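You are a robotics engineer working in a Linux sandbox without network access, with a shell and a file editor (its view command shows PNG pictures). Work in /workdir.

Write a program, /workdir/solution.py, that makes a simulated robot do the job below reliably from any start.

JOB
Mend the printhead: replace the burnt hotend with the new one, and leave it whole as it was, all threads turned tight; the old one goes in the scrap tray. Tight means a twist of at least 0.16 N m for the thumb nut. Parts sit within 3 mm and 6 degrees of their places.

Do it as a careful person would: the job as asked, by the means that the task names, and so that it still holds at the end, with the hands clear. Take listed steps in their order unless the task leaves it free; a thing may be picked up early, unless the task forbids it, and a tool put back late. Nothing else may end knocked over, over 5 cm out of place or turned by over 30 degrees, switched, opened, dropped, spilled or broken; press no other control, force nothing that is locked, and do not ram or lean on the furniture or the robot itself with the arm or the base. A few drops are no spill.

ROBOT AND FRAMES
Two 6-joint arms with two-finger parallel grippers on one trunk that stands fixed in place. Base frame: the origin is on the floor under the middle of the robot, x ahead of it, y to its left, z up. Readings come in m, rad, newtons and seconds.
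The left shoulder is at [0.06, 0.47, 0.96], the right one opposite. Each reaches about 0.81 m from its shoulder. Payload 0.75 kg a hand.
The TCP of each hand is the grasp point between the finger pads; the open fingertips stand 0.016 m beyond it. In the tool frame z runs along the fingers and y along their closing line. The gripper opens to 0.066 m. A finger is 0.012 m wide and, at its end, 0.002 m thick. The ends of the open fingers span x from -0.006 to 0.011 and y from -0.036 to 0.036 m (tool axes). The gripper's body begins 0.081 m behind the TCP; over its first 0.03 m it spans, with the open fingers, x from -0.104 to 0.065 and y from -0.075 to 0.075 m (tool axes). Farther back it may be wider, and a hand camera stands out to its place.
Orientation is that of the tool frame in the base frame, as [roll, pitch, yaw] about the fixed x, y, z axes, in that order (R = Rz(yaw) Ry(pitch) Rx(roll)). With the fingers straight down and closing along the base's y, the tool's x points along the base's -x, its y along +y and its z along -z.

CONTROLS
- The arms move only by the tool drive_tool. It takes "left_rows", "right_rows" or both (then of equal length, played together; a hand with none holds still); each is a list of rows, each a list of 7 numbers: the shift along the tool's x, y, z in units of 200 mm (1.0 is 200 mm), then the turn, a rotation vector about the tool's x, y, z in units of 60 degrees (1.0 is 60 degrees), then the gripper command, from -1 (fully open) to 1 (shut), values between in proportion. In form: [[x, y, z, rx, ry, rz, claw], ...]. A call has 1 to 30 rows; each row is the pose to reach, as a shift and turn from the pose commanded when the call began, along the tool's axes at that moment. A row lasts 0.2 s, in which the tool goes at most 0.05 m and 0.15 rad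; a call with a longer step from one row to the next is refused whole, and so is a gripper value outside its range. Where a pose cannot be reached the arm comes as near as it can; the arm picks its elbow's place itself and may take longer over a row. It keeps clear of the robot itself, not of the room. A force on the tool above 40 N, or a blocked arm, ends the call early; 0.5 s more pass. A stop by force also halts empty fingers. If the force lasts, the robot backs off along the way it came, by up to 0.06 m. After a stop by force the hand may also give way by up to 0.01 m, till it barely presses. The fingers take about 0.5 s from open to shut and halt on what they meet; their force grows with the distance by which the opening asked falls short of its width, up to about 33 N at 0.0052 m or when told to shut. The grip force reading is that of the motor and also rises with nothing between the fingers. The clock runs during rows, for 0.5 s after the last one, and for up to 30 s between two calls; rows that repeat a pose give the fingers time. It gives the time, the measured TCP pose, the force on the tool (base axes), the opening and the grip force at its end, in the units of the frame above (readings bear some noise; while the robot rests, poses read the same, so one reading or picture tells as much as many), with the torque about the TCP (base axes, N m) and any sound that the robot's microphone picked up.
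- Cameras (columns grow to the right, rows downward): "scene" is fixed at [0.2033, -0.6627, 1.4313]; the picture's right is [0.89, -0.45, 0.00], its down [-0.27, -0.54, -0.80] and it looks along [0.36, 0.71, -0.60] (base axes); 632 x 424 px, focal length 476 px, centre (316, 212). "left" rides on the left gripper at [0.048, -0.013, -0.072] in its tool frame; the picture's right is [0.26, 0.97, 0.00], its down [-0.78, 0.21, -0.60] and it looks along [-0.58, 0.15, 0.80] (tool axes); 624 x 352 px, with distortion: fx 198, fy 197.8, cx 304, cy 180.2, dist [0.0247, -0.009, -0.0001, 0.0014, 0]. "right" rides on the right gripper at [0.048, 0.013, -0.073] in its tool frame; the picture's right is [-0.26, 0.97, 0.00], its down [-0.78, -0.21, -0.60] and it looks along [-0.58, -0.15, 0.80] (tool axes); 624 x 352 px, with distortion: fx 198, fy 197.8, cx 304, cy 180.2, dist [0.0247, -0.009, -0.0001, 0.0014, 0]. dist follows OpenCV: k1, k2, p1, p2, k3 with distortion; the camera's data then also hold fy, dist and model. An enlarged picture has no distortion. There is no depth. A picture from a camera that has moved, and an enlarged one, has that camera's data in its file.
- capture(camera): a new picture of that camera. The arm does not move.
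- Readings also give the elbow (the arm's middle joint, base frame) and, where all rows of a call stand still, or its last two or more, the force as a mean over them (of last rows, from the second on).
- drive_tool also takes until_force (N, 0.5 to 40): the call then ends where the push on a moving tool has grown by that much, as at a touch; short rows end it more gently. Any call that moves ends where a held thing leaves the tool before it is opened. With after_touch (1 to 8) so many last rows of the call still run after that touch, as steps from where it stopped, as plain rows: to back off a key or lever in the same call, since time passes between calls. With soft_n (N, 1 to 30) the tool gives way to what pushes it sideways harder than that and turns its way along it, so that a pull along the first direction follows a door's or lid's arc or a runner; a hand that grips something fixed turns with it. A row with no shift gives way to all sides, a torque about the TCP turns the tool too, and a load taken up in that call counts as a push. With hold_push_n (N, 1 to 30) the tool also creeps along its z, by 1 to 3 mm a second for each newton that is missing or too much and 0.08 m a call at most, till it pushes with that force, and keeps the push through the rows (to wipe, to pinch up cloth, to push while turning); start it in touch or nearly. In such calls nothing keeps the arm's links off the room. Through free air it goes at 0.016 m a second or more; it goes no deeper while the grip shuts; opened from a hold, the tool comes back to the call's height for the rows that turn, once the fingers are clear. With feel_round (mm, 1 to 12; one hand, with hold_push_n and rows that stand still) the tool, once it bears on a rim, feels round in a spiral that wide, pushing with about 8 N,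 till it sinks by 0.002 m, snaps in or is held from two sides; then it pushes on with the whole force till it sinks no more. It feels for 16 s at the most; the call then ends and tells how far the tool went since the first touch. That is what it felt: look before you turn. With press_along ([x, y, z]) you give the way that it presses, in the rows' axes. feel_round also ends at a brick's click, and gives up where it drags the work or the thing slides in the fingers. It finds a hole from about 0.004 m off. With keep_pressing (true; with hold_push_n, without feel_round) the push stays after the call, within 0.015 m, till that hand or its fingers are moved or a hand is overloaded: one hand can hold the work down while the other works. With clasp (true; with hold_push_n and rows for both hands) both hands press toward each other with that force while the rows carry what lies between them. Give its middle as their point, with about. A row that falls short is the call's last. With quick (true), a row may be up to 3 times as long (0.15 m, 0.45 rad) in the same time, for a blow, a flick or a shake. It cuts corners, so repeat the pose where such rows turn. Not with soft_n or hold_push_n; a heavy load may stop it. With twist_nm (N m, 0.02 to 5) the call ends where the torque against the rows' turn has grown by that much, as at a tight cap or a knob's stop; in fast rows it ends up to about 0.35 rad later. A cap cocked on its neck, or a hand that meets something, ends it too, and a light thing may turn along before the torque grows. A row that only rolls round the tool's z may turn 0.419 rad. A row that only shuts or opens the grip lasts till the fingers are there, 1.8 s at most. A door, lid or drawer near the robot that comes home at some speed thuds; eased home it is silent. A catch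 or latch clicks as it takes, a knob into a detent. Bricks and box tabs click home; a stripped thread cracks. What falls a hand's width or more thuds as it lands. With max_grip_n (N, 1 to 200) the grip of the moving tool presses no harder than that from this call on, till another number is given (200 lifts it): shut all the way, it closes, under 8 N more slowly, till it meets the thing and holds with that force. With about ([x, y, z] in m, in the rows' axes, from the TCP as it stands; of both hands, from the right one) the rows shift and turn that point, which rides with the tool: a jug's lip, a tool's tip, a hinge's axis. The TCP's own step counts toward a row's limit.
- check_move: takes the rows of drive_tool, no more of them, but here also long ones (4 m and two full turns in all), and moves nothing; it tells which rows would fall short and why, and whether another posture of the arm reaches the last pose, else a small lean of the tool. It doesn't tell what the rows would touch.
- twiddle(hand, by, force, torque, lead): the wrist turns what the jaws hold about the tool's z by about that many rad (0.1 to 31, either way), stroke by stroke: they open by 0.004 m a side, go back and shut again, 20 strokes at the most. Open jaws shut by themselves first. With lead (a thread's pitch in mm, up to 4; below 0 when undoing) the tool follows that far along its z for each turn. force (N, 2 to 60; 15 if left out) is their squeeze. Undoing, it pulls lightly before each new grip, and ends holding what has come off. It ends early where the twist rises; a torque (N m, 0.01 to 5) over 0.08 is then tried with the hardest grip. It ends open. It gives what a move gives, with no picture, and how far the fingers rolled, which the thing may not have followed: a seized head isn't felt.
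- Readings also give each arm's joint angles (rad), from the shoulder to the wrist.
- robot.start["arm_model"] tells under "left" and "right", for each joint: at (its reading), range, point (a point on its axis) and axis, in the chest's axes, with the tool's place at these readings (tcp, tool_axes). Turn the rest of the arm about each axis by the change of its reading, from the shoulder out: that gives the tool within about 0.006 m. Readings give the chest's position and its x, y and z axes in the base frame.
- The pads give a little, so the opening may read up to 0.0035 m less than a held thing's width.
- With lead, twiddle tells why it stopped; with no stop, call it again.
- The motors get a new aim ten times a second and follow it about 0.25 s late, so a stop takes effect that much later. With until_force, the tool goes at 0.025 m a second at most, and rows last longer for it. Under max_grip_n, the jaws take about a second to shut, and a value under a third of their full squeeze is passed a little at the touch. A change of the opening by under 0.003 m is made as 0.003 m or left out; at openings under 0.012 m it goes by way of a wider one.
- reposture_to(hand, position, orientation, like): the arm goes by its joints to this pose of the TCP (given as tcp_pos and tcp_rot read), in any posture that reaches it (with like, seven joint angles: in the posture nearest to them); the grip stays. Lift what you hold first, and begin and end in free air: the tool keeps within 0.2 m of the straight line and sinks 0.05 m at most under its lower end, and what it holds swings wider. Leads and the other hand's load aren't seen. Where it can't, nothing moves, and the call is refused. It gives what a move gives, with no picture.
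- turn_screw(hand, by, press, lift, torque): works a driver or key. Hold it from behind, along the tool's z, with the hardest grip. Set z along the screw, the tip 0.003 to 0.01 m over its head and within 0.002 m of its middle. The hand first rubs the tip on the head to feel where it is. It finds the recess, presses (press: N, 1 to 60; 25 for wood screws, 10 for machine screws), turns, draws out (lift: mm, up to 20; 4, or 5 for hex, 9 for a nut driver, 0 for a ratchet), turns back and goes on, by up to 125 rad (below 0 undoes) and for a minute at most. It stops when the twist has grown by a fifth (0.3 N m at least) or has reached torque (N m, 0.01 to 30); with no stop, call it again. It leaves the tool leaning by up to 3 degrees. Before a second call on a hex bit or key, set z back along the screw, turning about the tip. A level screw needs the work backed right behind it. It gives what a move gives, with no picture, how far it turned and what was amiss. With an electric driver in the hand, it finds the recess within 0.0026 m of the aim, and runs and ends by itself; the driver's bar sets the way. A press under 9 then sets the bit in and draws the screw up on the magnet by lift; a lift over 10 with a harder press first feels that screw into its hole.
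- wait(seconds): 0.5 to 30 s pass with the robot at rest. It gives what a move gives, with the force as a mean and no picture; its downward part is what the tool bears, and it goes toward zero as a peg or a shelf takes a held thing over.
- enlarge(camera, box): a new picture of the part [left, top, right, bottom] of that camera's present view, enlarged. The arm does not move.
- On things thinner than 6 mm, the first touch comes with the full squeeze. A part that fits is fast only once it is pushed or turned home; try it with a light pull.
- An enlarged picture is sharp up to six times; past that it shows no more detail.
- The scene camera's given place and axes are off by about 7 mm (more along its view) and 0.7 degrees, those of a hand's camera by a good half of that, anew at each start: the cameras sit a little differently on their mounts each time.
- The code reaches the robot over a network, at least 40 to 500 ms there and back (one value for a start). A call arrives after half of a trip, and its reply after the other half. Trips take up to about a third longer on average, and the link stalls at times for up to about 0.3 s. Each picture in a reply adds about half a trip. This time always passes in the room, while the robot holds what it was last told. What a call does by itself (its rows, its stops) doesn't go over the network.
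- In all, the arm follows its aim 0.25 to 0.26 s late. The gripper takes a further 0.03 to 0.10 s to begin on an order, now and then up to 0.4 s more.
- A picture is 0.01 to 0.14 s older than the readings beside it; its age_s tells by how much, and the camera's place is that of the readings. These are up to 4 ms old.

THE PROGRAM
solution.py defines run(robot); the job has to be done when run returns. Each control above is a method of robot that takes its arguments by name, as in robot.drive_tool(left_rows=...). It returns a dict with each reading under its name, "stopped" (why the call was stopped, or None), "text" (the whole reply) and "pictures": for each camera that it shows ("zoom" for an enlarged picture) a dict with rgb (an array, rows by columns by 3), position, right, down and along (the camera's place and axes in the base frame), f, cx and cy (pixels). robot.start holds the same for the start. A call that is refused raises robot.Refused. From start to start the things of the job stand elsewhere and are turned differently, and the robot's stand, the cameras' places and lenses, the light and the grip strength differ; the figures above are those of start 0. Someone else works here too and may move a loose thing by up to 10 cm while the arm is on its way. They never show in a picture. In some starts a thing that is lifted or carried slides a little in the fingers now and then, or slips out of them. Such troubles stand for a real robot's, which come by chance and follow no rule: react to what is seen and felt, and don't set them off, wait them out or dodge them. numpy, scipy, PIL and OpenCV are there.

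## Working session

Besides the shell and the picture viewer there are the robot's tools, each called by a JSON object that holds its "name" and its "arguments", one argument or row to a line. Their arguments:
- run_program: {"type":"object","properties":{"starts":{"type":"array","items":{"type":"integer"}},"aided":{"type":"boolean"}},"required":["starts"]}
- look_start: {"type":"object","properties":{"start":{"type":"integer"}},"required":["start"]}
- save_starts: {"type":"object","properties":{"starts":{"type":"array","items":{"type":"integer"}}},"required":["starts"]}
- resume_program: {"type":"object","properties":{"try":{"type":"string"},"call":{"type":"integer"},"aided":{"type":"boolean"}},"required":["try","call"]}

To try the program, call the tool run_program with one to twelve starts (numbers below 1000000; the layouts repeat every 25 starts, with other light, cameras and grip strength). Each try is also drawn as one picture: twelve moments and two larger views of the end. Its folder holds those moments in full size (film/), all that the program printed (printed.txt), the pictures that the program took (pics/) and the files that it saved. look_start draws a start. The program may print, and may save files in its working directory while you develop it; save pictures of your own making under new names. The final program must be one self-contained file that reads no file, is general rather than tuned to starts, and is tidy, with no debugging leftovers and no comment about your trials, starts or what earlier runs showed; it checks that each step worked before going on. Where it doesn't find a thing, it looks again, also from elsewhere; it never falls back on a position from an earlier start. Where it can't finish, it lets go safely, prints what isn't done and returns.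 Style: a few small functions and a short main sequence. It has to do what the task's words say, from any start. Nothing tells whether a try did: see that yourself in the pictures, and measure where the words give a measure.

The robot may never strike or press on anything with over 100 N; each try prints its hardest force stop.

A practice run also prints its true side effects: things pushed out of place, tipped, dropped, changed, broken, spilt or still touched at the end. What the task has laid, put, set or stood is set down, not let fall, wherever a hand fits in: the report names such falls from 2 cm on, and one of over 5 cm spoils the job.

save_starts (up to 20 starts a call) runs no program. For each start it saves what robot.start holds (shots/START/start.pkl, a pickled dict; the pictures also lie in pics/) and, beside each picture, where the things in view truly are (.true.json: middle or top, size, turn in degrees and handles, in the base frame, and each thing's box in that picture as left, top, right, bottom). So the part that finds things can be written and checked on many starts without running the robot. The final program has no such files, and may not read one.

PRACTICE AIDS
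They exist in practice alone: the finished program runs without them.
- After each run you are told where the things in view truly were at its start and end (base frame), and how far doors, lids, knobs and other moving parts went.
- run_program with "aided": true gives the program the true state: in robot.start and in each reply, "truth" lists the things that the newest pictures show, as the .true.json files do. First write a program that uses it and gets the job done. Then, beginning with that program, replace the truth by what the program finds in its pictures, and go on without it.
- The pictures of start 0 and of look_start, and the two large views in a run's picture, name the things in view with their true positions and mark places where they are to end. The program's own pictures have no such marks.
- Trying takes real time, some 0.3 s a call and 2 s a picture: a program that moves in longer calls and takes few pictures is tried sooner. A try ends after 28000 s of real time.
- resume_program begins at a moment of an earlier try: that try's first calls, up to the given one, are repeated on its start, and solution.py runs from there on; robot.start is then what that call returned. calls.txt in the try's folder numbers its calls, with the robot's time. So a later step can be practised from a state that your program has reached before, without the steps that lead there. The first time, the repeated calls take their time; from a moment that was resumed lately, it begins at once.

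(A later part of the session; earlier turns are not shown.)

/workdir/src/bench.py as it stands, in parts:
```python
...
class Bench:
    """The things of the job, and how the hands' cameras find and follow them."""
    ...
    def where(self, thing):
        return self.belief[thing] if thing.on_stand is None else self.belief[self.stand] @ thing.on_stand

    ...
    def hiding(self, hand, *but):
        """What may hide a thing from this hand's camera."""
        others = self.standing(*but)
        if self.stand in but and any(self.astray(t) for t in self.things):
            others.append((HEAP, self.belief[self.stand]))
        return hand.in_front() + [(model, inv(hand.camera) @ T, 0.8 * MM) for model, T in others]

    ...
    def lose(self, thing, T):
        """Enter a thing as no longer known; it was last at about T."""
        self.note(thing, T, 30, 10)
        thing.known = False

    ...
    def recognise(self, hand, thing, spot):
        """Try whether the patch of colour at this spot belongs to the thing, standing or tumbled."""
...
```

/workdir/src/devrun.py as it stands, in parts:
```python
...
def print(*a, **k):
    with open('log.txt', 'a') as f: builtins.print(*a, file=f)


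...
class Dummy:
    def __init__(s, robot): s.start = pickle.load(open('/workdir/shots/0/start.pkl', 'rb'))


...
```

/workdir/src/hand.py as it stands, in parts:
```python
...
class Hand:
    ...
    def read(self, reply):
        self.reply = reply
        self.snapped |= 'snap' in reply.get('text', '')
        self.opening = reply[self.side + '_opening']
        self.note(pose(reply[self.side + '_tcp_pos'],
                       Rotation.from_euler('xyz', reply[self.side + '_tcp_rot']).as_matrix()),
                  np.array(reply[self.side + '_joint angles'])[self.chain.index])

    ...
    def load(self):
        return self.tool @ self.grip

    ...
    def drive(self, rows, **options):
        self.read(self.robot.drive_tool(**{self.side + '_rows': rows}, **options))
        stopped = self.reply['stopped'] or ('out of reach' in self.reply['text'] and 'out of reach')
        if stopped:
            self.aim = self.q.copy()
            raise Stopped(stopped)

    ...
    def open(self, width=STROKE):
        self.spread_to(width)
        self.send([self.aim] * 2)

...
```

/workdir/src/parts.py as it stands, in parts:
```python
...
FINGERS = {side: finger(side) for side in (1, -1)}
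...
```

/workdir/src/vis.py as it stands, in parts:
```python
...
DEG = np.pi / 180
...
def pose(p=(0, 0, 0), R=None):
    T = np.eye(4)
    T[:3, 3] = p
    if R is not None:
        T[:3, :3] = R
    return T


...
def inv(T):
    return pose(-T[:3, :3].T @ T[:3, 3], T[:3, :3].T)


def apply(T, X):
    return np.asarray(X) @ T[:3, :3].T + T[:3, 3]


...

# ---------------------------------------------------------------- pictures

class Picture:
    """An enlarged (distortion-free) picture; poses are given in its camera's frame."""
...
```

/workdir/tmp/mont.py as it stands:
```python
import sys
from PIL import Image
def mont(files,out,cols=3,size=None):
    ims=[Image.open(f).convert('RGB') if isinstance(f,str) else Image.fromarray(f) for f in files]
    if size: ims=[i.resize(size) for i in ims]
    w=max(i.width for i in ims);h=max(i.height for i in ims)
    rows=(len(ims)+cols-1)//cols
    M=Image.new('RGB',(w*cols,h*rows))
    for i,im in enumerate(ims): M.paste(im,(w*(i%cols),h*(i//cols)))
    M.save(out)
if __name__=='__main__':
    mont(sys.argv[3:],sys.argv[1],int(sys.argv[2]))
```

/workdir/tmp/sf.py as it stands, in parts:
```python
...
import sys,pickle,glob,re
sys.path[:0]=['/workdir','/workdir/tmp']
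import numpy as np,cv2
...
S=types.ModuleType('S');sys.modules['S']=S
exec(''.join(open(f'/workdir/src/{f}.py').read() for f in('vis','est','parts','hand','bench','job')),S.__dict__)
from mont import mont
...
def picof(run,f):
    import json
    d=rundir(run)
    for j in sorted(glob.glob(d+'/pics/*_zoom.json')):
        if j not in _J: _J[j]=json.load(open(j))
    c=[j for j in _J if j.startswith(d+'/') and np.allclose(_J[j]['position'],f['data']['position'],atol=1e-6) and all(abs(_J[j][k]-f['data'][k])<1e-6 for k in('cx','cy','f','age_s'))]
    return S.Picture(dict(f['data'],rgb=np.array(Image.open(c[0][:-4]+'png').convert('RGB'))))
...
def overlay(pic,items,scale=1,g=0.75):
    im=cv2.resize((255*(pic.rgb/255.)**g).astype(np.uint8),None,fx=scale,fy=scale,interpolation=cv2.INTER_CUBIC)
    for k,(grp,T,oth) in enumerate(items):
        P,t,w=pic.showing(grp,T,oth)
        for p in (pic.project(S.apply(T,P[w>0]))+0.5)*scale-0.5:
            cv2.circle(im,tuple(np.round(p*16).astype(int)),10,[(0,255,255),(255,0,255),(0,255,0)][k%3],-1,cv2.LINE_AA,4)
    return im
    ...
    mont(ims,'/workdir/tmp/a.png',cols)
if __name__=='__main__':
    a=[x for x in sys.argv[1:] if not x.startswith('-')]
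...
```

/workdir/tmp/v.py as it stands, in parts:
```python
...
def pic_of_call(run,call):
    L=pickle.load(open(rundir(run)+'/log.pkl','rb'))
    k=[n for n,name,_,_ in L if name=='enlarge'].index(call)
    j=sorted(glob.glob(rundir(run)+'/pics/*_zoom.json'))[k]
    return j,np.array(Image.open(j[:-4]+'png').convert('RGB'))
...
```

```bash
cd /workdir/tmp; cat > rec.py <<'E'
"replay recognitions: rec.py run state thingindex [calls]"
import sys,pickle,glob,re,json,time,copy,types
sys.path[:0]=['/workdir/tmp']
import numpy as np,cv2
from PIL import Image
from mont import mont
S=types.ModuleType('<run_path>');sys.modules['<run_path>']=S
exec(''.join(open(f'/workdir/src/{f}.py').read() for f in('vis','est','parts','hand','bench','job')),S.__dict__)
globals().update({k:v for k,v in S.__dict__.items() if not k.startswith('__')})
from sf import overlay
np.set_printoptions(precision=2,suppress=True,linewidth=200)
class Fake:
    start=pickle.load(open('/workdir/shots/0/start.pkl','rb'))
    def enlarge(s,**k): return {'pictures':{'zoom':s.pic}}
fake=Fake()
def restore(path):
    class Up(pickle.Unpickler):
        def persistent_load(s,k): return fake if k=='spy' else FINGERS[int(k[1:])] if k in('F1','F-1') else getattr(S,k)
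    b=Up(open(path,'rb')).load()[1][0]
    for t,f in zip(b.things,Bench(fake).things):
        for k in('model','tumble'): setattr(t,k,getattr(f,k))
    b.left.snapped=b.right.snapped=False
    return b
class Run:
    def __init__(s,run):
        s.d=glob.glob(f'/workdir/runs/{run}*')[0]; s.L=pickle.load(open(s.d+'/log.pkl','rb'))
        s.js=dict(zip([n for n,name,_,_ in s.L if name=='enlarge'][::-1],sorted(glob.glob(s.d+'/pics/*_zoom.json'),key=lambda f:int(f.split('/')[-1].split('_')[0]))[::-1]))
    def at(s,b,call):
        side=[k['camera'] for n,name,k,r in s.L if n==call][0]; hand=getattr(b,side)
        hand.read([r for n,name,k,r in s.L if n<call and name=='drive_tool'][-1])
        j=s.js[call]; fake.pic=dict(json.load(open(j)),rgb=np.array(Image.open(j[:-4]+'png').convert('RGB')))
        return hand
if __name__=='__main__':
    R=Run(sys.argv[1]); ims=[]
    recs=[(int(m[1]),np.array(m[2].split(),float)/1000) for m in re.finditer(r'recognise (\d+) [a-z ]+ \[([^\]]*)\]',open(R.d+'/log.txt').read())]
    for call,spot in recs:
        if str(call) not in sys.argv[4:]: continue
        b=restore(f'{R.d}/state_{sys.argv[2]}.pkl'); th=b.things[int(sys.argv[3])]; b.lose(th,b.where(th))
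        hand=R.at(b,call); t=time.process_time(); ms=[]
        _b=Bench.best_of
        def bo(*a): r=_b(*a); ms.append(round(r[0],2)); return r
        b.best_of=lambda *a:bo(b,*a)
        ok=b.recognise(hand,th,spot); T=b.belief[th]
        print(call,th.name,ok,ms,apply(T,(0,0,th.height/2))*1000,'tilt',round(np.arccos(T[2,2])/DEG),'up',T[:3,2],f'{time.process_time()-t:.1f}s')
        pic=Picture(fake.pic); im=overlay(pic,[([(th.model,pose())],inv(hand.camera)@T,b.hiding(hand,th))] if ok else []); cv2.putText(im,str(call),(4,16),0,.55,(255,0,0),2); ims.append(im)
    mont(ims,'a.png',3,(520,293))
E
python3 rec.py 023_start8 14 2 509 519 530 533 536 539 541 544 547 552;python3 rec.py 021_start13 11 6 345 346 349 353 356 360 364 367 370 374 382
```

```text
509 thumb nut False [0, 0] [450.45 351.81 746.5 ] tilt 0 up [-0. -0.  1.] 1.9s
519 thumb nut True [0.58, 0.99] [395.39 364.71 741.65] tilt 89 up [-0.28 -0.96  0.02] 2.1s
530 thumb nut True [0.49, 0.97] [395.7  364.98 749.94] tilt 90 up [-0.28 -0.96  0.  ] 2.3s
533 thumb nut False [0, 0] [450.45 351.81 746.5 ] tilt 0 up [-0. -0.  1.] 1.9s
536 thumb nut True [0.58, 0.97] [396.77 360.31 755.66] tilt 92 up [-0.28 -0.96 -0.03] 2.3s
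541 thumb nut True [0.69, 0.96] [396.62 361.46 753.86] tilt 91 up [-0.29 -0.96 -0.02] 2.3s
544 thumb nut True [0.63, 0.89] [394.24 362.42 740.76] tilt 85 up [-0.3  -0.95  0.09] 2.4s
547 thumb nut False [0, 0] [450.45 351.81 746.5 ] tilt 0 up [-0. -0.  1.] 1.9s
552 thumb nut True [0.69, 0.96] [394.24 365.65 751.44] tilt 89 up [-0.27 -0.96  0.01] 1.8s
345 clamp plate True [0.43, 1.0] [568.82 369.42 755.04] tilt 24 up [0.4  0.03 0.92] 2.7s
346 clamp plate False [0.1, 0.71] [597.88 405.91 744.  ] tilt 0 up [-0. -0.  1.] 3.0s
349 clamp plate True [0.46, 1.0] [568.45 369.84 754.85] tilt 24 up [0.4  0.03 0.92] 3.2s
353 clamp plate False [0, 0.33] [597.88 405.91 744.  ] tilt 0 up [-0. -0.  1.] 2.5s
356 clamp plate True [0.48, 1.0] [566.46 371.49 754.15] tilt 24 up [0.4  0.03 0.92] 2.7s
360 clamp plate False [0.4, 0.71] [597.88 405.91 744.  ] tilt 0 up [-0. -0.  1.] 3.0s
364 clamp plate True [0.46, 0.98] [569.18 369.94 754.47] tilt 24 up [0.4  0.03 0.92] 2.5s
367 clamp plate True [0.51, 1.0] [568.87 370.44 754.08] tilt 24 up [0.4  0.03 0.92] 3.3s
370 clamp plate True [0, 1.0] [569.92 367.14 754.79] tilt 24 up [0.4  0.04 0.92] 3.1s
374 clamp plate False [0, 0] [597.88 405.91 744.  ] tilt 0 up [-0. -0.  1.] 2.5s
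382 clamp plate False [0, 0.56] [597.88 405.91 744.  ] tilt 0 up [-0. -0.  1.] 2.6s
```

View /workdir/tmp/a.png

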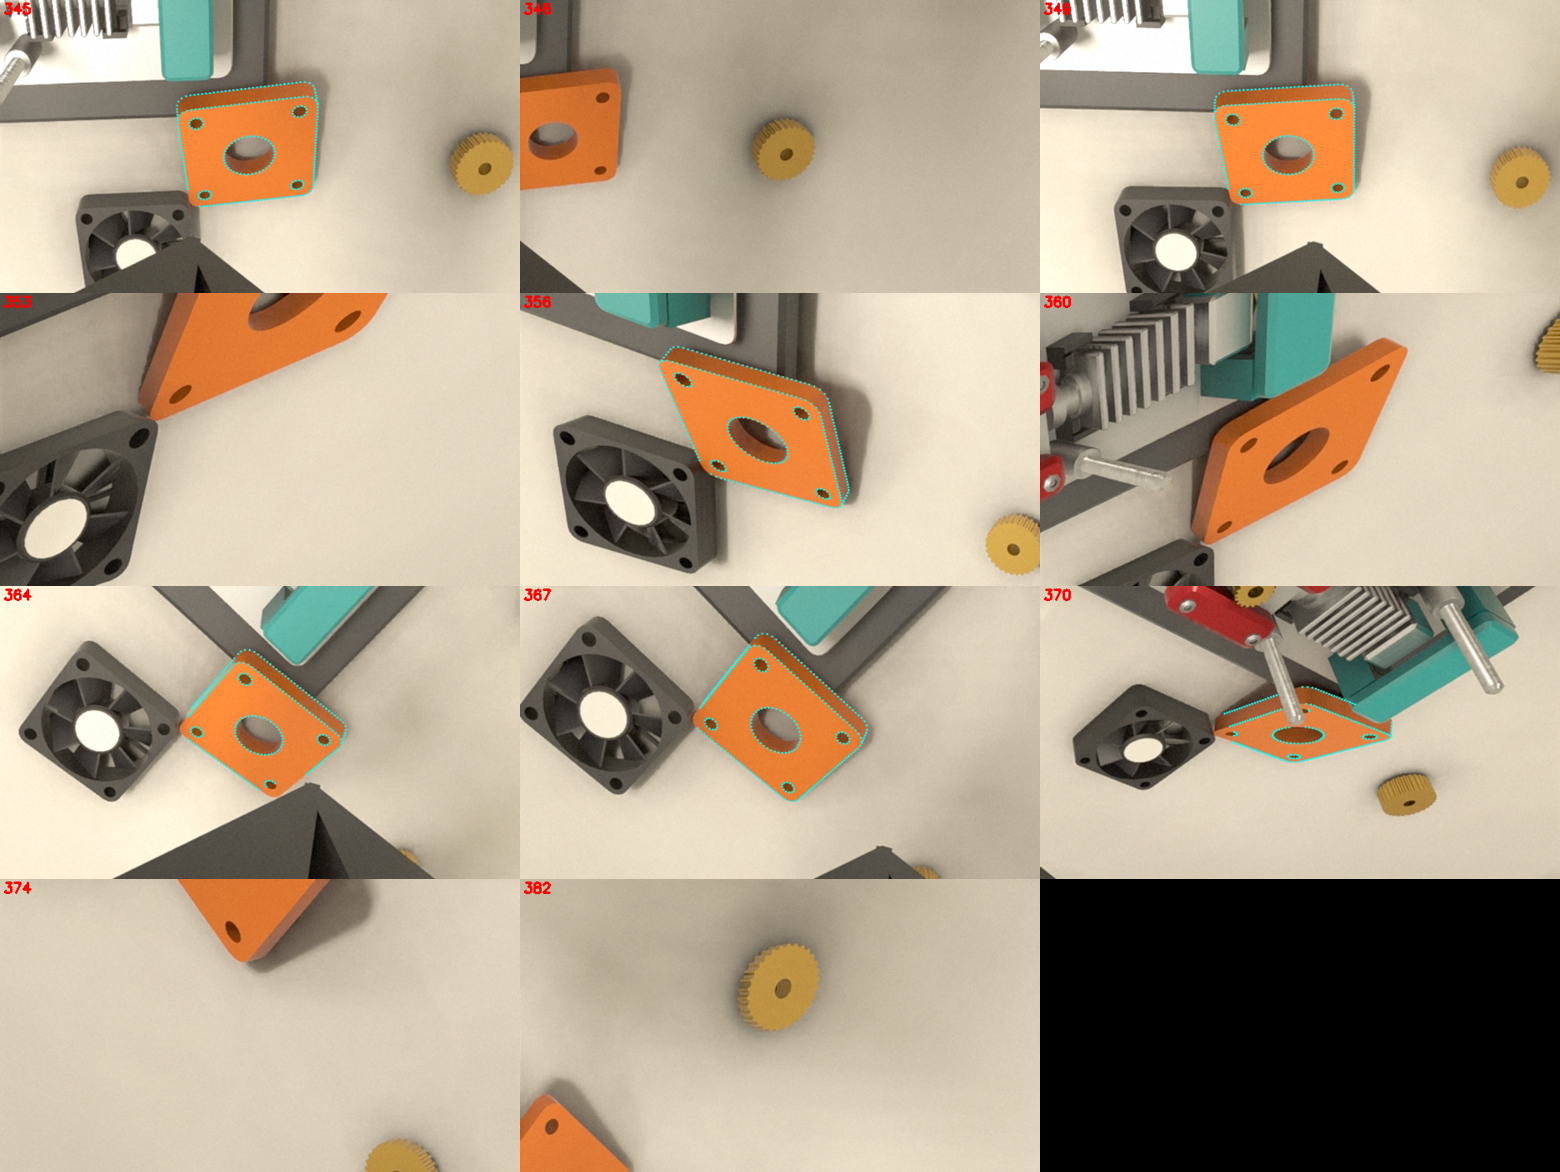

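```bash
cd /workdir; wc -l src/*.py; cat b.sh r.sh; cat src/vis.py
```

```text
  239 src/bench.py
    2 src/cfg.py
   70 src/dev.py
  176 src/devrun.py
   93 src/est.py
  299 src/hand.py
  422 src/job.py
  110 src/parts.py
  322 src/vis.py
   24 src/x1.py
   32 src/x10.py
   35 src/x11.py
   36 src/x12.py
   23 src/x2.py
   27 src/x3.py
   16 src/x4.py
   25 src/x5.py
   37 src/x6.py
   34 src/x7.py
   41 src/x8.py
   33 src/x9.py
 2096 total
#!/bin/bash
cd /workdir; cat src/vis.py src/est.py src/parts.py src/hand.py src/bench.py src/job.py "$@" > solution.py; python3 -c "import solution"
#!/bin/bash
# r.sh [state.pkl|-] [last]
cd /workdir; R=None; [ -n "$1" ] && [ "$1" != "-" ] && R="'/workdir/runs/$1'"; echo -e "\nRESUME, LAST = $R, ${2:-None}" > src/cfg.py; ./b.sh src/devrun.py src/cfg.py
import contextlib
import functools
import itertools
from dataclasses import dataclass

import cv2
import numpy as np
from scipy.spatial import ConvexHull
from scipy.spatial.distance import cdist
from scipy.spatial.transform import Rotation

MM = 0.001
DEG = np.pi / 180


# ---------------------------------------------------------------- geometry

def pose(p=(0, 0, 0), R=None):
    T = np.eye(4)
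    T[:3, 3] = p
    if R is not None:
        T[:3, :3] = R
    return T


def rot(v):
    return Rotation.from_rotvec(v).as_matrix()


def rotvec(R):
    return Rotation.from_matrix(R).as_rotvec()


def planar(x, y, z, yaw):
    return pose((x, y, z), rot((0, 0, yaw)))


def yaw_of(T):
    return np.arctan2(T[1, 0], T[0, 0])


def inv(T):
    return pose(-T[:3, :3].T @ T[:3, 3], T[:3, :3].T)


def apply(T, X):
    return np.asarray(X) @ T[:3, :3].T + T[:3, 3]


def gap(A, B):
    """Shift and turn, in the outer frame's axes, that take pose A to pose B."""
    return np.r_[B[:3, 3] - A[:3, 3], rotvec(B[:3, :3] @ A[:3, :3].T)]


def moved(T, d):
    return pose(T[:3, 3] + d[:3], rot(d[3:]) @ T[:3, :3])


def raised(T, dz):
    return pose(T[:3, 3] + (0, 0, dz), T[:3, :3])


def norm(v):
    return np.linalg.norm(v, axis=-1)


# ---------------------------------------------------------------- shapes (sizes in mm)

def outline(lx, ly, r, z, at=(0, 0), n=5):
    """Rectangle at height z whose corners are cut by arcs of n points."""
    pts = []
    for k, (sx, sy) in enumerate([(1, 1), (-1, 1), (-1, -1), (1, -1)]):
        for a in (k + np.linspace(0, 1, n)) * np.pi / 2:
            pts.append((at[0] + sx * (lx / 2 - r) + r * np.cos(a), at[1] + sy * (ly / 2 - r) + r * np.sin(a), z))
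    return np.array(pts)


def circle(r, z, at=(0, 0), n=24):
    a = np.arange(n) * 2 * np.pi / n
    return np.c_[at[0] + r * np.cos(a), at[1] + r * np.sin(a), np.full(n, z)]


def slab(lx, ly, r, z0, z1, at=(0, 0), top=0.0, foot=0.0, n=5):
    """Corner points of a rounded block with chamfers at its top and foot."""
    levels = [(z0, foot), (z1, top)] + [(z, 0) for z, c in [(z0 + foot, foot), (z1 - top, top)] if c]
    return np.vstack([outline(lx - 2 * c, ly - 2 * c, max(r - c, 0.05), z, at, n) for z, c in levels])


def rod(r, z0, z1, at=(0, 0), n=24):
    return np.vstack([circle(r, z0, at, n), circle(r, z1, at, n)])


class Model:
    """Convex solids, and loops drawn on upward faces, as points along their edges, which may be rough.

    Shades only hide and touch other things; of a hollow model, nothing else does."""

    def __init__(self, solids, loops=(), shades=(), pitch=1.5, rough=0.0, hollow=False):
        up = np.array([0, 0, 1.0])
        self.rough = rough * MM
        self.solids = [pts * MM for pts in [*solids, *shades]]
        self.planes, edges, base = [], [], 0
        for k, pts in enumerate([*solids, *shades]):
            hull = ConvexHull(pts)
            self.planes.append(np.unique(hull.equations.round(5), axis=0) * [1, 1, 1, MM])
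            normal = hull.equations[:, :3]
            for f, others in enumerate(hull.neighbors if k < len(solids) else ()):
                for j, g in enumerate(others):
                    if g > f and normal[f] @ normal[g] < 0.999:
                        edges.append((*(base + np.delete(hull.simplices[f], j)), normal[f], normal[g], k))
            base += len(pts) * (k < len(solids))
        if hollow:
            del self.solids[:len(solids)], self.planes[:len(solids)]
        for pts in loops:
            edges += [(base + i, base + (i + 1) % len(pts), up, up, -1) for i in range(len(pts))]
            base += len(pts)
        self.corners = np.vstack([*solids, *loops]) * MM
        a, b, n1, n2, owner = map(np.array, zip(*edges))
        span = self.corners[b] - self.corners[a]
        count = np.maximum(1, np.round(norm(span) / (pitch * MM))).astype(int)
        e = np.repeat(np.arange(len(a)), count)
        self.ends = a[e], b[e], np.concatenate([(np.arange(c) + 0.5) / c for c in count])[:, None]
        self.points = self.corners[a[e]] + span[e] * self.ends[2]
        self.size = norm(np.vstack(self.solids)).max()
        self.tangent = (span / norm(span)[:, None])[e]
        self.length = (norm(span) / count)[e] / (pitch * MM)
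        self.n1, self.n2, self.owner = n1[e], n2[e], owner[e]
        self.crease = (np.sum(self.n1 * self.n2, 1) < 0.5) | (self.owner < 0)

    def facing(self, eye):
        """Which edge points make an outline or a sharp crease as seen from eye, and which an outline."""
        ray = eye - self.points
        f1, f2 = np.sum(ray * self.n1, 1) > 0, np.sum(ray * self.n2, 1) > 0
        return (f1 != f2) | (f1 & f2 & self.crease), f1 != f2

    def hides(self, eye, X, grow=-0.1 * MM):
        """Which of the points X lie behind this model as seen from eye."""
        hidden = np.zeros(len(X), bool)
        for planes in self.planes:
            d0 = X @ planes[:, :3].T + planes[:, 3] - grow
            d1 = eye @ planes[:, :3].T + planes[:, 3] - grow
            t = d0 / (d0 - d1 + 1e-12)
            enter = np.where(d0 > 0, np.where(d1 > 0, 9, t), 0).max(1)
            leave = np.where((d1 > 0) & (d0 <= 0), t, 1).min(1)
            hidden |= enter < leave
        return hidden

    def holds(self, X, grow):
        """Whether any of the points X lies within grow of this model."""
        return any(np.any((X @ planes[:, :3].T + planes[:, 3]).max(1) < grow) for planes in self.planes)


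def touching(these, those, margin):
    """Whether two lists of posed models come within margin of each other."""
    for a, A in these:
        for b, B in those:
            T = inv(B) @ A
            if norm(T[:3, 3]) < a.size + b.size + margin and (
                    b.holds(apply(T, a.points[::4]), margin) or a.holds(apply(inv(T), b.points[::4]), margin)):
                return True
    return False


# ---------------------------------------------------------------- pictures

class Picture:
    """An enlarged (distortion-free) picture; poses are given in its camera's frame."""

    def __init__(self, data):
        self.rgb = data['rgb']
        self.f = np.array([data['f'], data.get('fy', data['f'])])
        self.c = np.array([data['cx'], data['cy']]) - 0.5
        self.size = np.array(self.rgb.shape[1::-1])
        self.given = pose(data['position'], Rotation.from_matrix(
            np.c_[data['right'], data['down'], data['along']]).as_matrix())
        self.tone = cv2.GaussianBlur(self.rgb.astype(np.float32), (0, 0), 0.7)

    def project(self, X):
        return X[..., :2] / np.maximum(X[..., 2:], 1e-3) * self.f + self.c

    def ray(self, px):
        px = np.asarray(px, float)
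        return np.concatenate([(px - self.c) / self.f, np.ones(px.shape[:-1] + (1,))], -1)

    def sample(self, image, px):
        px = px.astype(np.float32)
        return cv2.remap(image, px[..., 0], px[..., 1], cv2.INTER_LINEAR, borderMode=cv2.BORDER_REPLICATE)

    def patches(self, colour, others, grow=5):
        """The pixels of each of the patches of a colour that the other things do not cover."""
        light = self.tone.sum(2)
        white = np.median(self.tone[light >= np.percentile(light, 90)], 0)
        ground = cv2.medianBlur(self.rgb, 61).astype(np.float32)
        odd = norm(self.tone - ground) > 0.2 * (norm(ground) + 20)
        mask = colour(*(self.tone / white).transpose(2, 0, 1), odd).astype(np.uint8)
        for model, T, _ in others:
            for solid in model.solids:
                px = np.clip(self.project(apply(T, solid)), -9999, 9999).astype(np.int32)
                cv2.fillConvexPoly(mask, cv2.convexHull(px), 0)
                cv2.polylines(mask, [cv2.convexHull(px)], True, 0, grow)
        mask = cv2.morphologyEx(mask, cv2.MORPH_OPEN, np.ones((2, 2)))
        count, label = cv2.connectedComponents(cv2.dilate(mask, np.ones((grow, grow))))
        return [np.argwhere((label == k) & (mask > 0))[:, ::-1] for k in range(1, count)]

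    def visible(self, model, T, others=()):
        """Indices of the model's edge points that show, and their weights."""
        shown, rim = model.facing(inv(T)[:3, 3])
        i = np.flatnonzero(shown)
        X = apply(T, model.points[i])
        px = self.project(X)
        i = i[(X[:, 2] > 0.02) & np.all((px > 4) & (px < self.size - 5), 1)]
        i = i[(model.owner[i] < 0) | ~model.hides(inv(T)[:3, 3], model.points[i])]
        for other, To, grow in others:
            i = i[~other.hides(inv(To)[:3, 3], apply(inv(To) @ T, model.points[i]), grow)]
        return i, model.length[i] * np.where(rim[i] | (model.owner[i] < 0), 1.0, 0.5)

    def normals(self, X, tangent):
        px = self.project(X)
        t = self.project(X + 1e-4 * tangent) - px
        t /= norm(t)[..., None] + 1e-9
        return px, t[..., ::-1] * [1, -1]

    def edges(self, px, n, reach, grain=1.0):
        """Offsets and strengths of colour edges along the normals n through the pixels px."""
        s = np.arange(-reach - 2, reach + 3)
        line = px[:, None] + s[None, :, None] * n[:, None]
        t = (n[:, ::-1] * [1, -1])[:, None]
        profile = sum(self.sample(self.tone, line + k * grain * t) for k in (-1.5, 0, 1.5)) / 3
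        g = norm(profile[:, 2:] - profile[:, :-2])
        left, mid, right = g[:, :-2], g[:, 1:-1], g[:, 2:]
        contrast = mid / (profile[:, 2:-2].mean(2) + 30)
        peak = (mid > left) & (mid >= right) & (contrast > 0.05)
        offset = s[2:-2] + 0.5 * (left - right) / np.minimum(left - 2 * mid + right, -1e-6)
        return np.where(peak, offset, 1e3), np.where(peak, contrast / (contrast + 0.25), 0)

    def showing(self, group, T, others):
        """Visible edge points, their tangents and weights, of models posed within a group."""
        out = []
        for k, (model, A) in enumerate(group):
            mates = [(m, T @ B, -0.1 * MM) for j, (m, B) in enumerate(group) if j != k]
            i, w = self.visible(model, T @ A, mates + list(others))
            out.append((apply(A, model.points[i]), model.tangent[i] @ A[:3, :3].T, w))
        return [np.concatenate(x) for x in zip(*out)]

    def fit(self, group, T, prior, cov, others, blur=4.0):
        """Draw a group's edges onto the picture's, from pose T. Gives pose, covariance and matched share."""
        pull = np.linalg.inv(cov)
        grain = max(1, group[0][0].rough * self.f[0] / T[2, 3])
        for k, width in enumerate(np.maximum(grain, np.r_[np.geomspace(blur, 1, 7), 1, 1])):
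            if k % 3 == 0:
                P, tangent, w = self.showing(group, T, others)
            if w.sum() < 15:
                return T, cov, 0.0
            X = apply(T, P)
            px, n = self.normals(X, tangent @ T[:3, :3].T)
            offsets, strength = self.edges(px, n, int(2.5 * width) + 1, grain)
            score = strength * np.exp(-0.5 * (offsets / width) ** 2)
            best = np.arange(len(X)), score.argmax(1)
            g = np.c_[n * self.f, -np.sum(n * (px - self.c), 1)] / X[:, 2:]
            J = np.c_[g, np.cross(X - T[:3, 3], g)]
            W = w * score[best] / (2 * width) ** 2
            info = J.T @ (J * W[:, None]) + pull
            T = moved(T, np.linalg.solve(info, J.T @ (W * offsets[best]) + pull @ gap(T, prior)))
        return T, np.linalg.inv(info), float(w @ (score[best] > 0.1) / w.sum())

    def edge_maps(self):
        """Nearness to an edge, for each of eight directions."""
        gx, gy = (cv2.Sobel(self.tone, -1, *d) / 4 for d in [(1, 0), (0, 1)])
        level = self.tone.mean(2) + 30
        maps = []
        for a in np.arange(8) * np.pi / 8:
            along = norm(gx * np.cos(a) + gy * np.sin(a)) - norm(gy * np.cos(a) - gx * np.sin(a))
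            c = np.maximum(along / level - 0.03, 0).astype(np.float32)
            maps.append(cv2.GaussianBlur(cv2.dilate(c / (c + 0.15), np.ones((3, 3))), (0, 0), 1.5))
        return np.array(maps)

    def search(self, group, prior, cov, others, tries=6000, keep=4):
        """The likeliest poses among many drawn about the prior, with their scores."""
        P, tangent, w = self.showing(group, prior, others)
        if w.sum() < 15:
            return []
        rng = np.random.default_rng(0)
        i = rng.choice(len(P), 160, p=w / w.sum())
        root = np.linalg.cholesky(cov)
        z = rng.normal(size=(tries, 6))
        for spread in (0.3, 0.12, 0):
            d = z @ root.T
            R = (rot(d[:, 3:]) @ prior[:3, :3]).transpose(0, 2, 1)
            px, n = self.normals(P[i] @ R + (prior[:3, 3] + d[:, :3])[:, None], tangent[i] @ R)
            u, v = np.clip(np.round(px), 0, self.size - 1).astype(int).transpose(2, 0, 1)
            way = np.round(np.arctan2(n[..., 1], n[..., 0]) * 8 / np.pi).astype(int) % 8
            score = self.edge_maps[way, v, u].mean(1)
            top = np.argsort(-score)[:40]
            if spread:
                z = np.repeat(z[top], tries // 120, 0)
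                z += spread * rng.normal(size=z.shape)
        picks = []
        for k in np.argsort(-score)[:300]:
            if len(picks) < keep and all(norm(z[k] - z[j]) > 0.6 for j in picks):
                picks.append(k)
        return [(score[k], moved(prior, d[k])) for k in picks]

    def likenesses(self, model, px, turns, depth):
        """For each of the turns, the place at which the model best covers these pixels, and the misfit."""
        ways, rays = circle(1, 0, n=16)[:, :2], self.ray(px)
        hull = model.corners[ConvexHull(model.corners).vertices]
        X = (hull - hull.mean(0)) @ turns.transpose(0, 2, 1) + rays.mean(0) * depth
        own = ((X[..., :2] / X[..., 2:] - rays.mean(0)[:2]) @ ways.T).max(1)
        seen = (rays[:, :2] @ ways.T).max(0)
        a, b = (extent - extent @ ways @ ways.T / 8 for extent in (own, seen))
        scale = (a @ b / norm(a) ** 2)[:, None]
        middles = np.c_[(seen - scale * own) @ ways / 8, np.ones(len(turns))] * depth / scale
        return middles - turns @ hull.mean(0), norm(a * scale - b) / norm(b)

    def locate(self, group, prior, cov, others=(), sure=0.88, start=None):
        """Fit a group near its prior pose, searching wider if that does not match well."""
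        best = self.fit(group, prior if start is None else start, prior, cov, others)
        if best[2] < sure:
            for _, T in self.search(group, prior, cov, others):
                best = max(best, self.fit(group, T, prior, cov, others, 3.0), key=lambda f: f[2])
        return best
```

```bash
cd /workdir; cat src/est.py src/parts.py
```

```text
# ---------------------------------------------------------------- where things are

def spread(shift, turn):
    """Covariance of a pose from standard deviations in mm and degrees, one value or three of each."""
    return np.diag(np.r_[np.ones(3) * shift * MM, np.ones(3) * turn * DEG] ** 2)


def both(R):
    return np.kron(np.eye(2), R)


def lever(r):
    """Carries a small shift and turn over to a point r away."""
    L = np.eye(6)
    L[:3, 3:] = np.cross(r, np.eye(3))
    return L


class Belief:
    """One Kalman filter over the arms' joint errors, the camera mounts and the poses of things."""

    def __init__(self):
        self.value, self.slot, self.cov = {}, {}, np.zeros((0, 0))

    def __getitem__(self, key):
        return self.value[key]

    def set(self, key, value, cov):
        if key not in self.slot:
            self.slot[key] = slice(len(self.cov), len(self.cov) + 6)
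            self.cov = np.pad(self.cov, (0, 6))
        self.value[key] = value
        self.fade(key, np.zeros(6), cov)

    def fade(self, key, keep, cov):
        s = self.slot[key]
        self.cov[s] *= keep[:, None]
        self.cov[:, s] *= keep
        self.cov[s, s] += cov

    def loosen(self, key, cov):
        self.fade(key, np.ones(6), cov)

    def link(self, effects):
        """Sensitivity matrix and covariance of a pose that depends on the given entries."""
        A = np.zeros((6, len(self.cov)))
        for key, effect in effects.items():
            A[:, self.slot[key]] = effect
        return A, A @ self.cov @ A.T + spread(0.02, 0.01)

    def learn(self, effects, change, after):
        A, before = self.link(effects)
        K = self.cov @ A.T @ np.linalg.inv(before)
        self.cov -= K @ (before - after) @ K.T
        self.cov = (self.cov + self.cov.T) / 2
        for key, s in self.slot.items():
            v, d = self.value[key], K[s] @ change
            self.value[key] = moved(v, d) if v.ndim == 2 else v + d


class Chain:
    """Kinematics of one arm."""

    def __init__(self, model, chest):
        i = [k for k, (low, high) in enumerate(model['range']) if high > low]
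        self.index = i
        self.q0, self.limits = np.array(model['at'])[i], np.array(model['range'])[i]
        self.point = np.array(model['point'])[i] + chest
        self.axis = np.array(model['axis'])[i] / norm(np.array(model['axis'])[i])[:, None]
        self.tool = pose(np.add(model['tcp'], chest), Rotation.from_matrix(np.transpose(model['tool_axes'])).as_matrix())

    def forward(self, q):
        """Tool pose and Jacobian."""
        M, points, axes = np.eye(4), [], []
        for p, a, R in zip(self.point, self.axis, rot(self.axis * (q - self.q0)[:, None])):
            points.append(apply(M, p))
            axes.append(M[:3, :3] @ a)
            M = M @ pose(p - R @ p, R)
        T = M @ self.tool
        return T, np.c_[np.cross(axes, T[:3, 3] - points), axes].T

    def inverse(self, T, q):
        """Joints near q that give pose T, or None."""
        for _ in range(40):
            F, J = self.forward(q)
            e = gap(F, T)
            if norm(e) < 1e-6:
                return q
            step = np.linalg.solve(J.T @ J + 1e-6 * np.eye(6), J.T @ e)
            q = q + step * min(1, 0.4 / np.abs(step).max())
        return None


# ---------------------------------------------------------------- the things of the job

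BENCH = 0.74                                    # height of the bench top
MAT_TOP = BENCH + 8 * MM
STUDS = [(20, 20), (-20, -20)]                  # on the stand, mm; x runs from the duct to the extruder
STUD_TOP = 85 * MM
HOLES = STUDS + [(20, -20), (-20, 20)]
TIP = 16 * MM                                   # the fingertips stand this far beyond the TCP
PAD = 3 * MM                                    # and their middle this far along the tool's x
PITCH, THREAD = 0.8 * MM, 4.8 * MM              # of the studs; a nut is free this far over its seat
SWING = 2.8                                     # on a nut, the wrist rolls from this angle to its opposite
TWIST = 0.27                                    # N m read at the wrist, friction included, for a tight nut
HANDOVER = np.array([0.46, 0.06])               # both hands reach the bench about here
ANY_WAY = rot(np.outer(np.arange(0, 360, 20) * DEG, (0, 0, 1)))


def finger(side):
    blade = [(x, side * y, z) for z, xs, ys in [(16, (-1.85, 8.1), (0, 1.65)), (-39, (-21.55, 18.9), (5.4, 26.15))]
             for x in xs for y in ys]
    model = Model([np.array(blade)], shades=[slab(56, 26, 1, -66, -33, (0, side * 18), n=2)])
    model.crease[:] = False
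    model.length *= model.points[:, 2] > -0.024
    return model


def plate(width, height, *loops):
    holes = [circle(2.75, height, at, 12) for at in HOLES]
    return Model([slab(width, width, 5.1, 0, height)], holes + [circle(r, z, n=40) for r, z in loops])


def bracket(u, v):
    """The two walls, each with a lead-in, of one corner of the hotend's cradle."""
    section = [(0, 20), (3.1, 20), (0, 30), (1.1, 32), (3.1, 32)]
    return [np.array([(u * a, v * (12.4 + d), z) for a in (9, 17.5) for d, z in section]),
            np.array([(u * (14.4 + d), v * b, z) for b in (8.5, 12.4) for d, z in section])]


def lying(solid):
    """Lays a solid of the hotend along its axis."""
    return solid[:, [2, 0, 1]] + (0, 0, 12)


FINGERS = {side: finger(side) for side in (1, -1)}
STAND = Model(
    [slab(159.8, 99.9, 8.1, 4.5, 18, (10, 0), top=4), slab(135.5, 67.3, 4.7, 18, 20, (12, 0)),
     slab(42, 42, 5.2, 20, 46.2, (53, 0), n=2)]
    + [slab(41.7, 12.6, 3.5, 46.2, 56.2, (53, v), top=2, n=3) for v in (14.5, -14.5)]
    + [rod(r, z0, z1, at, 12) for at in STUDS for r, z0, z1 in [(4.8, 20, 44), (2.5, 44, 84)]]
    + [rod(3, 20, 26.8, (-39, v), 12) for v in (19.75, -19.75)]
    + [wall for u in (1, -1) for v in (1, -1) for wall in bracket(u, v)],
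    [circle(3.2, 56.2, (53 + u, v), 10) for u in (16.1, -16.1) for v in (16.1, -16.1)])
NUT = Model([rod(11.7, 3, 13), rod(6, 0, 3, n=16)], [circle(2.75, 13, n=12)], pitch=1.0, rough=0.35)
GUARD = plate(54, 8, (21.9, 8))
FAN = plate(49.9, 15, (8.9, 14.2))
CLAMP = plate(53.9, 8, (10.45, 8))
DUCT = Model([slab(17.7, 51.9, 2.6, 24.1, 31, top=2.1, n=3)]
             + [slab(18, 12.5, 0.05, 0, 23.5, (0, v), n=2) for v in (19.65, -19.65)])
HOTEND = Model(
    [lying(slab(23.4, 23.4, 0.05, u - 0.95, u + 0.95, n=2)) for u in np.arange(-3, 4) * 4.33]
    + [lying(rod(r, u0, u1, n=16)) for r, u0, u1 in [(7, 14, 17), (5, 17, 22), (7, 22, 26), (2.6, -20, -14)]]
    + [lying(slab(19.8, 20, 1.1, -30.9, -20, n=2))], shades=[lying(rod(4, -40, 14, n=8))])
TRAY = Model([slab(106, 96, 9.6, 3, 30)], [outline(100, 90, 6.6, 30)], hollow=True,
             shades=[slab(*size, 1, 0, 30, side * np.array(at), n=2)
                     for side in (1, -1) for size, at in [((3, 96), (51.5, 0)), ((106, 3), (0, 46.5))]])
HEAP = Model([slab(80, 60, 1, 20, 88, (-10, 0), n=2)])          # where the parts lie on the stand
PALM = Model([slab(170, 150, 20, -130, -81, (-20, 0), n=3), slab(34, 60, 5, -100, -60, (48, 0), n=2)], pitch=2.5)

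COLOURS = {                                     # from a pixel's share of white, and whether it stands out
    'red': lambda r, g, b, odd: (r > 2.8 * g) & (r > 2.4 * b) & (r > 0.15),
    'warm': lambda r, g, b, odd: (r > 1.8 * b) & (g > 1.2 * b) & (r > 0.25),
    'teal': lambda r, g, b, odd: (g > 1.9 * r) & (g > 0.87 * b) & (g > 0.15),
    'blue': lambda r, g, b, odd: (b > 1.45 * r) & (b > 1.15 * g) & (b > 0.2),
    'dull': lambda r, g, b, odd: odd & (b < 1.45 * r) & (r < 1.8 * b) & (r < 0.6),
}


@dataclass(eq=False)
class Thing:
    name: str
    model: Model
    colour: str                 # of the patch by which it is spotted
    patch: tuple                # middle of that patch, mm
    turns: int = 1              # how many times it looks the same in a full turn; 0 if round
    seat: tuple = None          # its place on the stand, mm
    width: float = 0            # between the fingers, mm
    hold: tuple = None          # where the fingertips go, mm
    rise: float = 0             # height over the bench, mm, at which its foot is free of the stand's guides
    tumble: float = 0           # up to this tilt, in degrees, it can be told how it lies
    on_stand: np.ndarray = None     # its pose on the stand while it is there
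    known: bool = False         # whether its pose on the bench is known

    @property
    def home(self):
        return pose(np.array(self.seat) * MM)

    @property
    def height(self):
        return self.model.corners[:, 2].max()

    @property
    def radius(self):
        return norm(self.model.corners[:, :2]).max()

    def alike(self, T, last):
        """Of the poses that look like T, the nearest to the last one; if round, the one with x uppermost."""
        count = self.turns or 72
        poses = [T @ planar(0, 0, 0, 2 * np.pi * k / count) for k in range(count)]
        return max(poses, key=lambda A: np.sum(A[:3, :3] * last[:3, :3]) if self.turns else A[2, 0])
```

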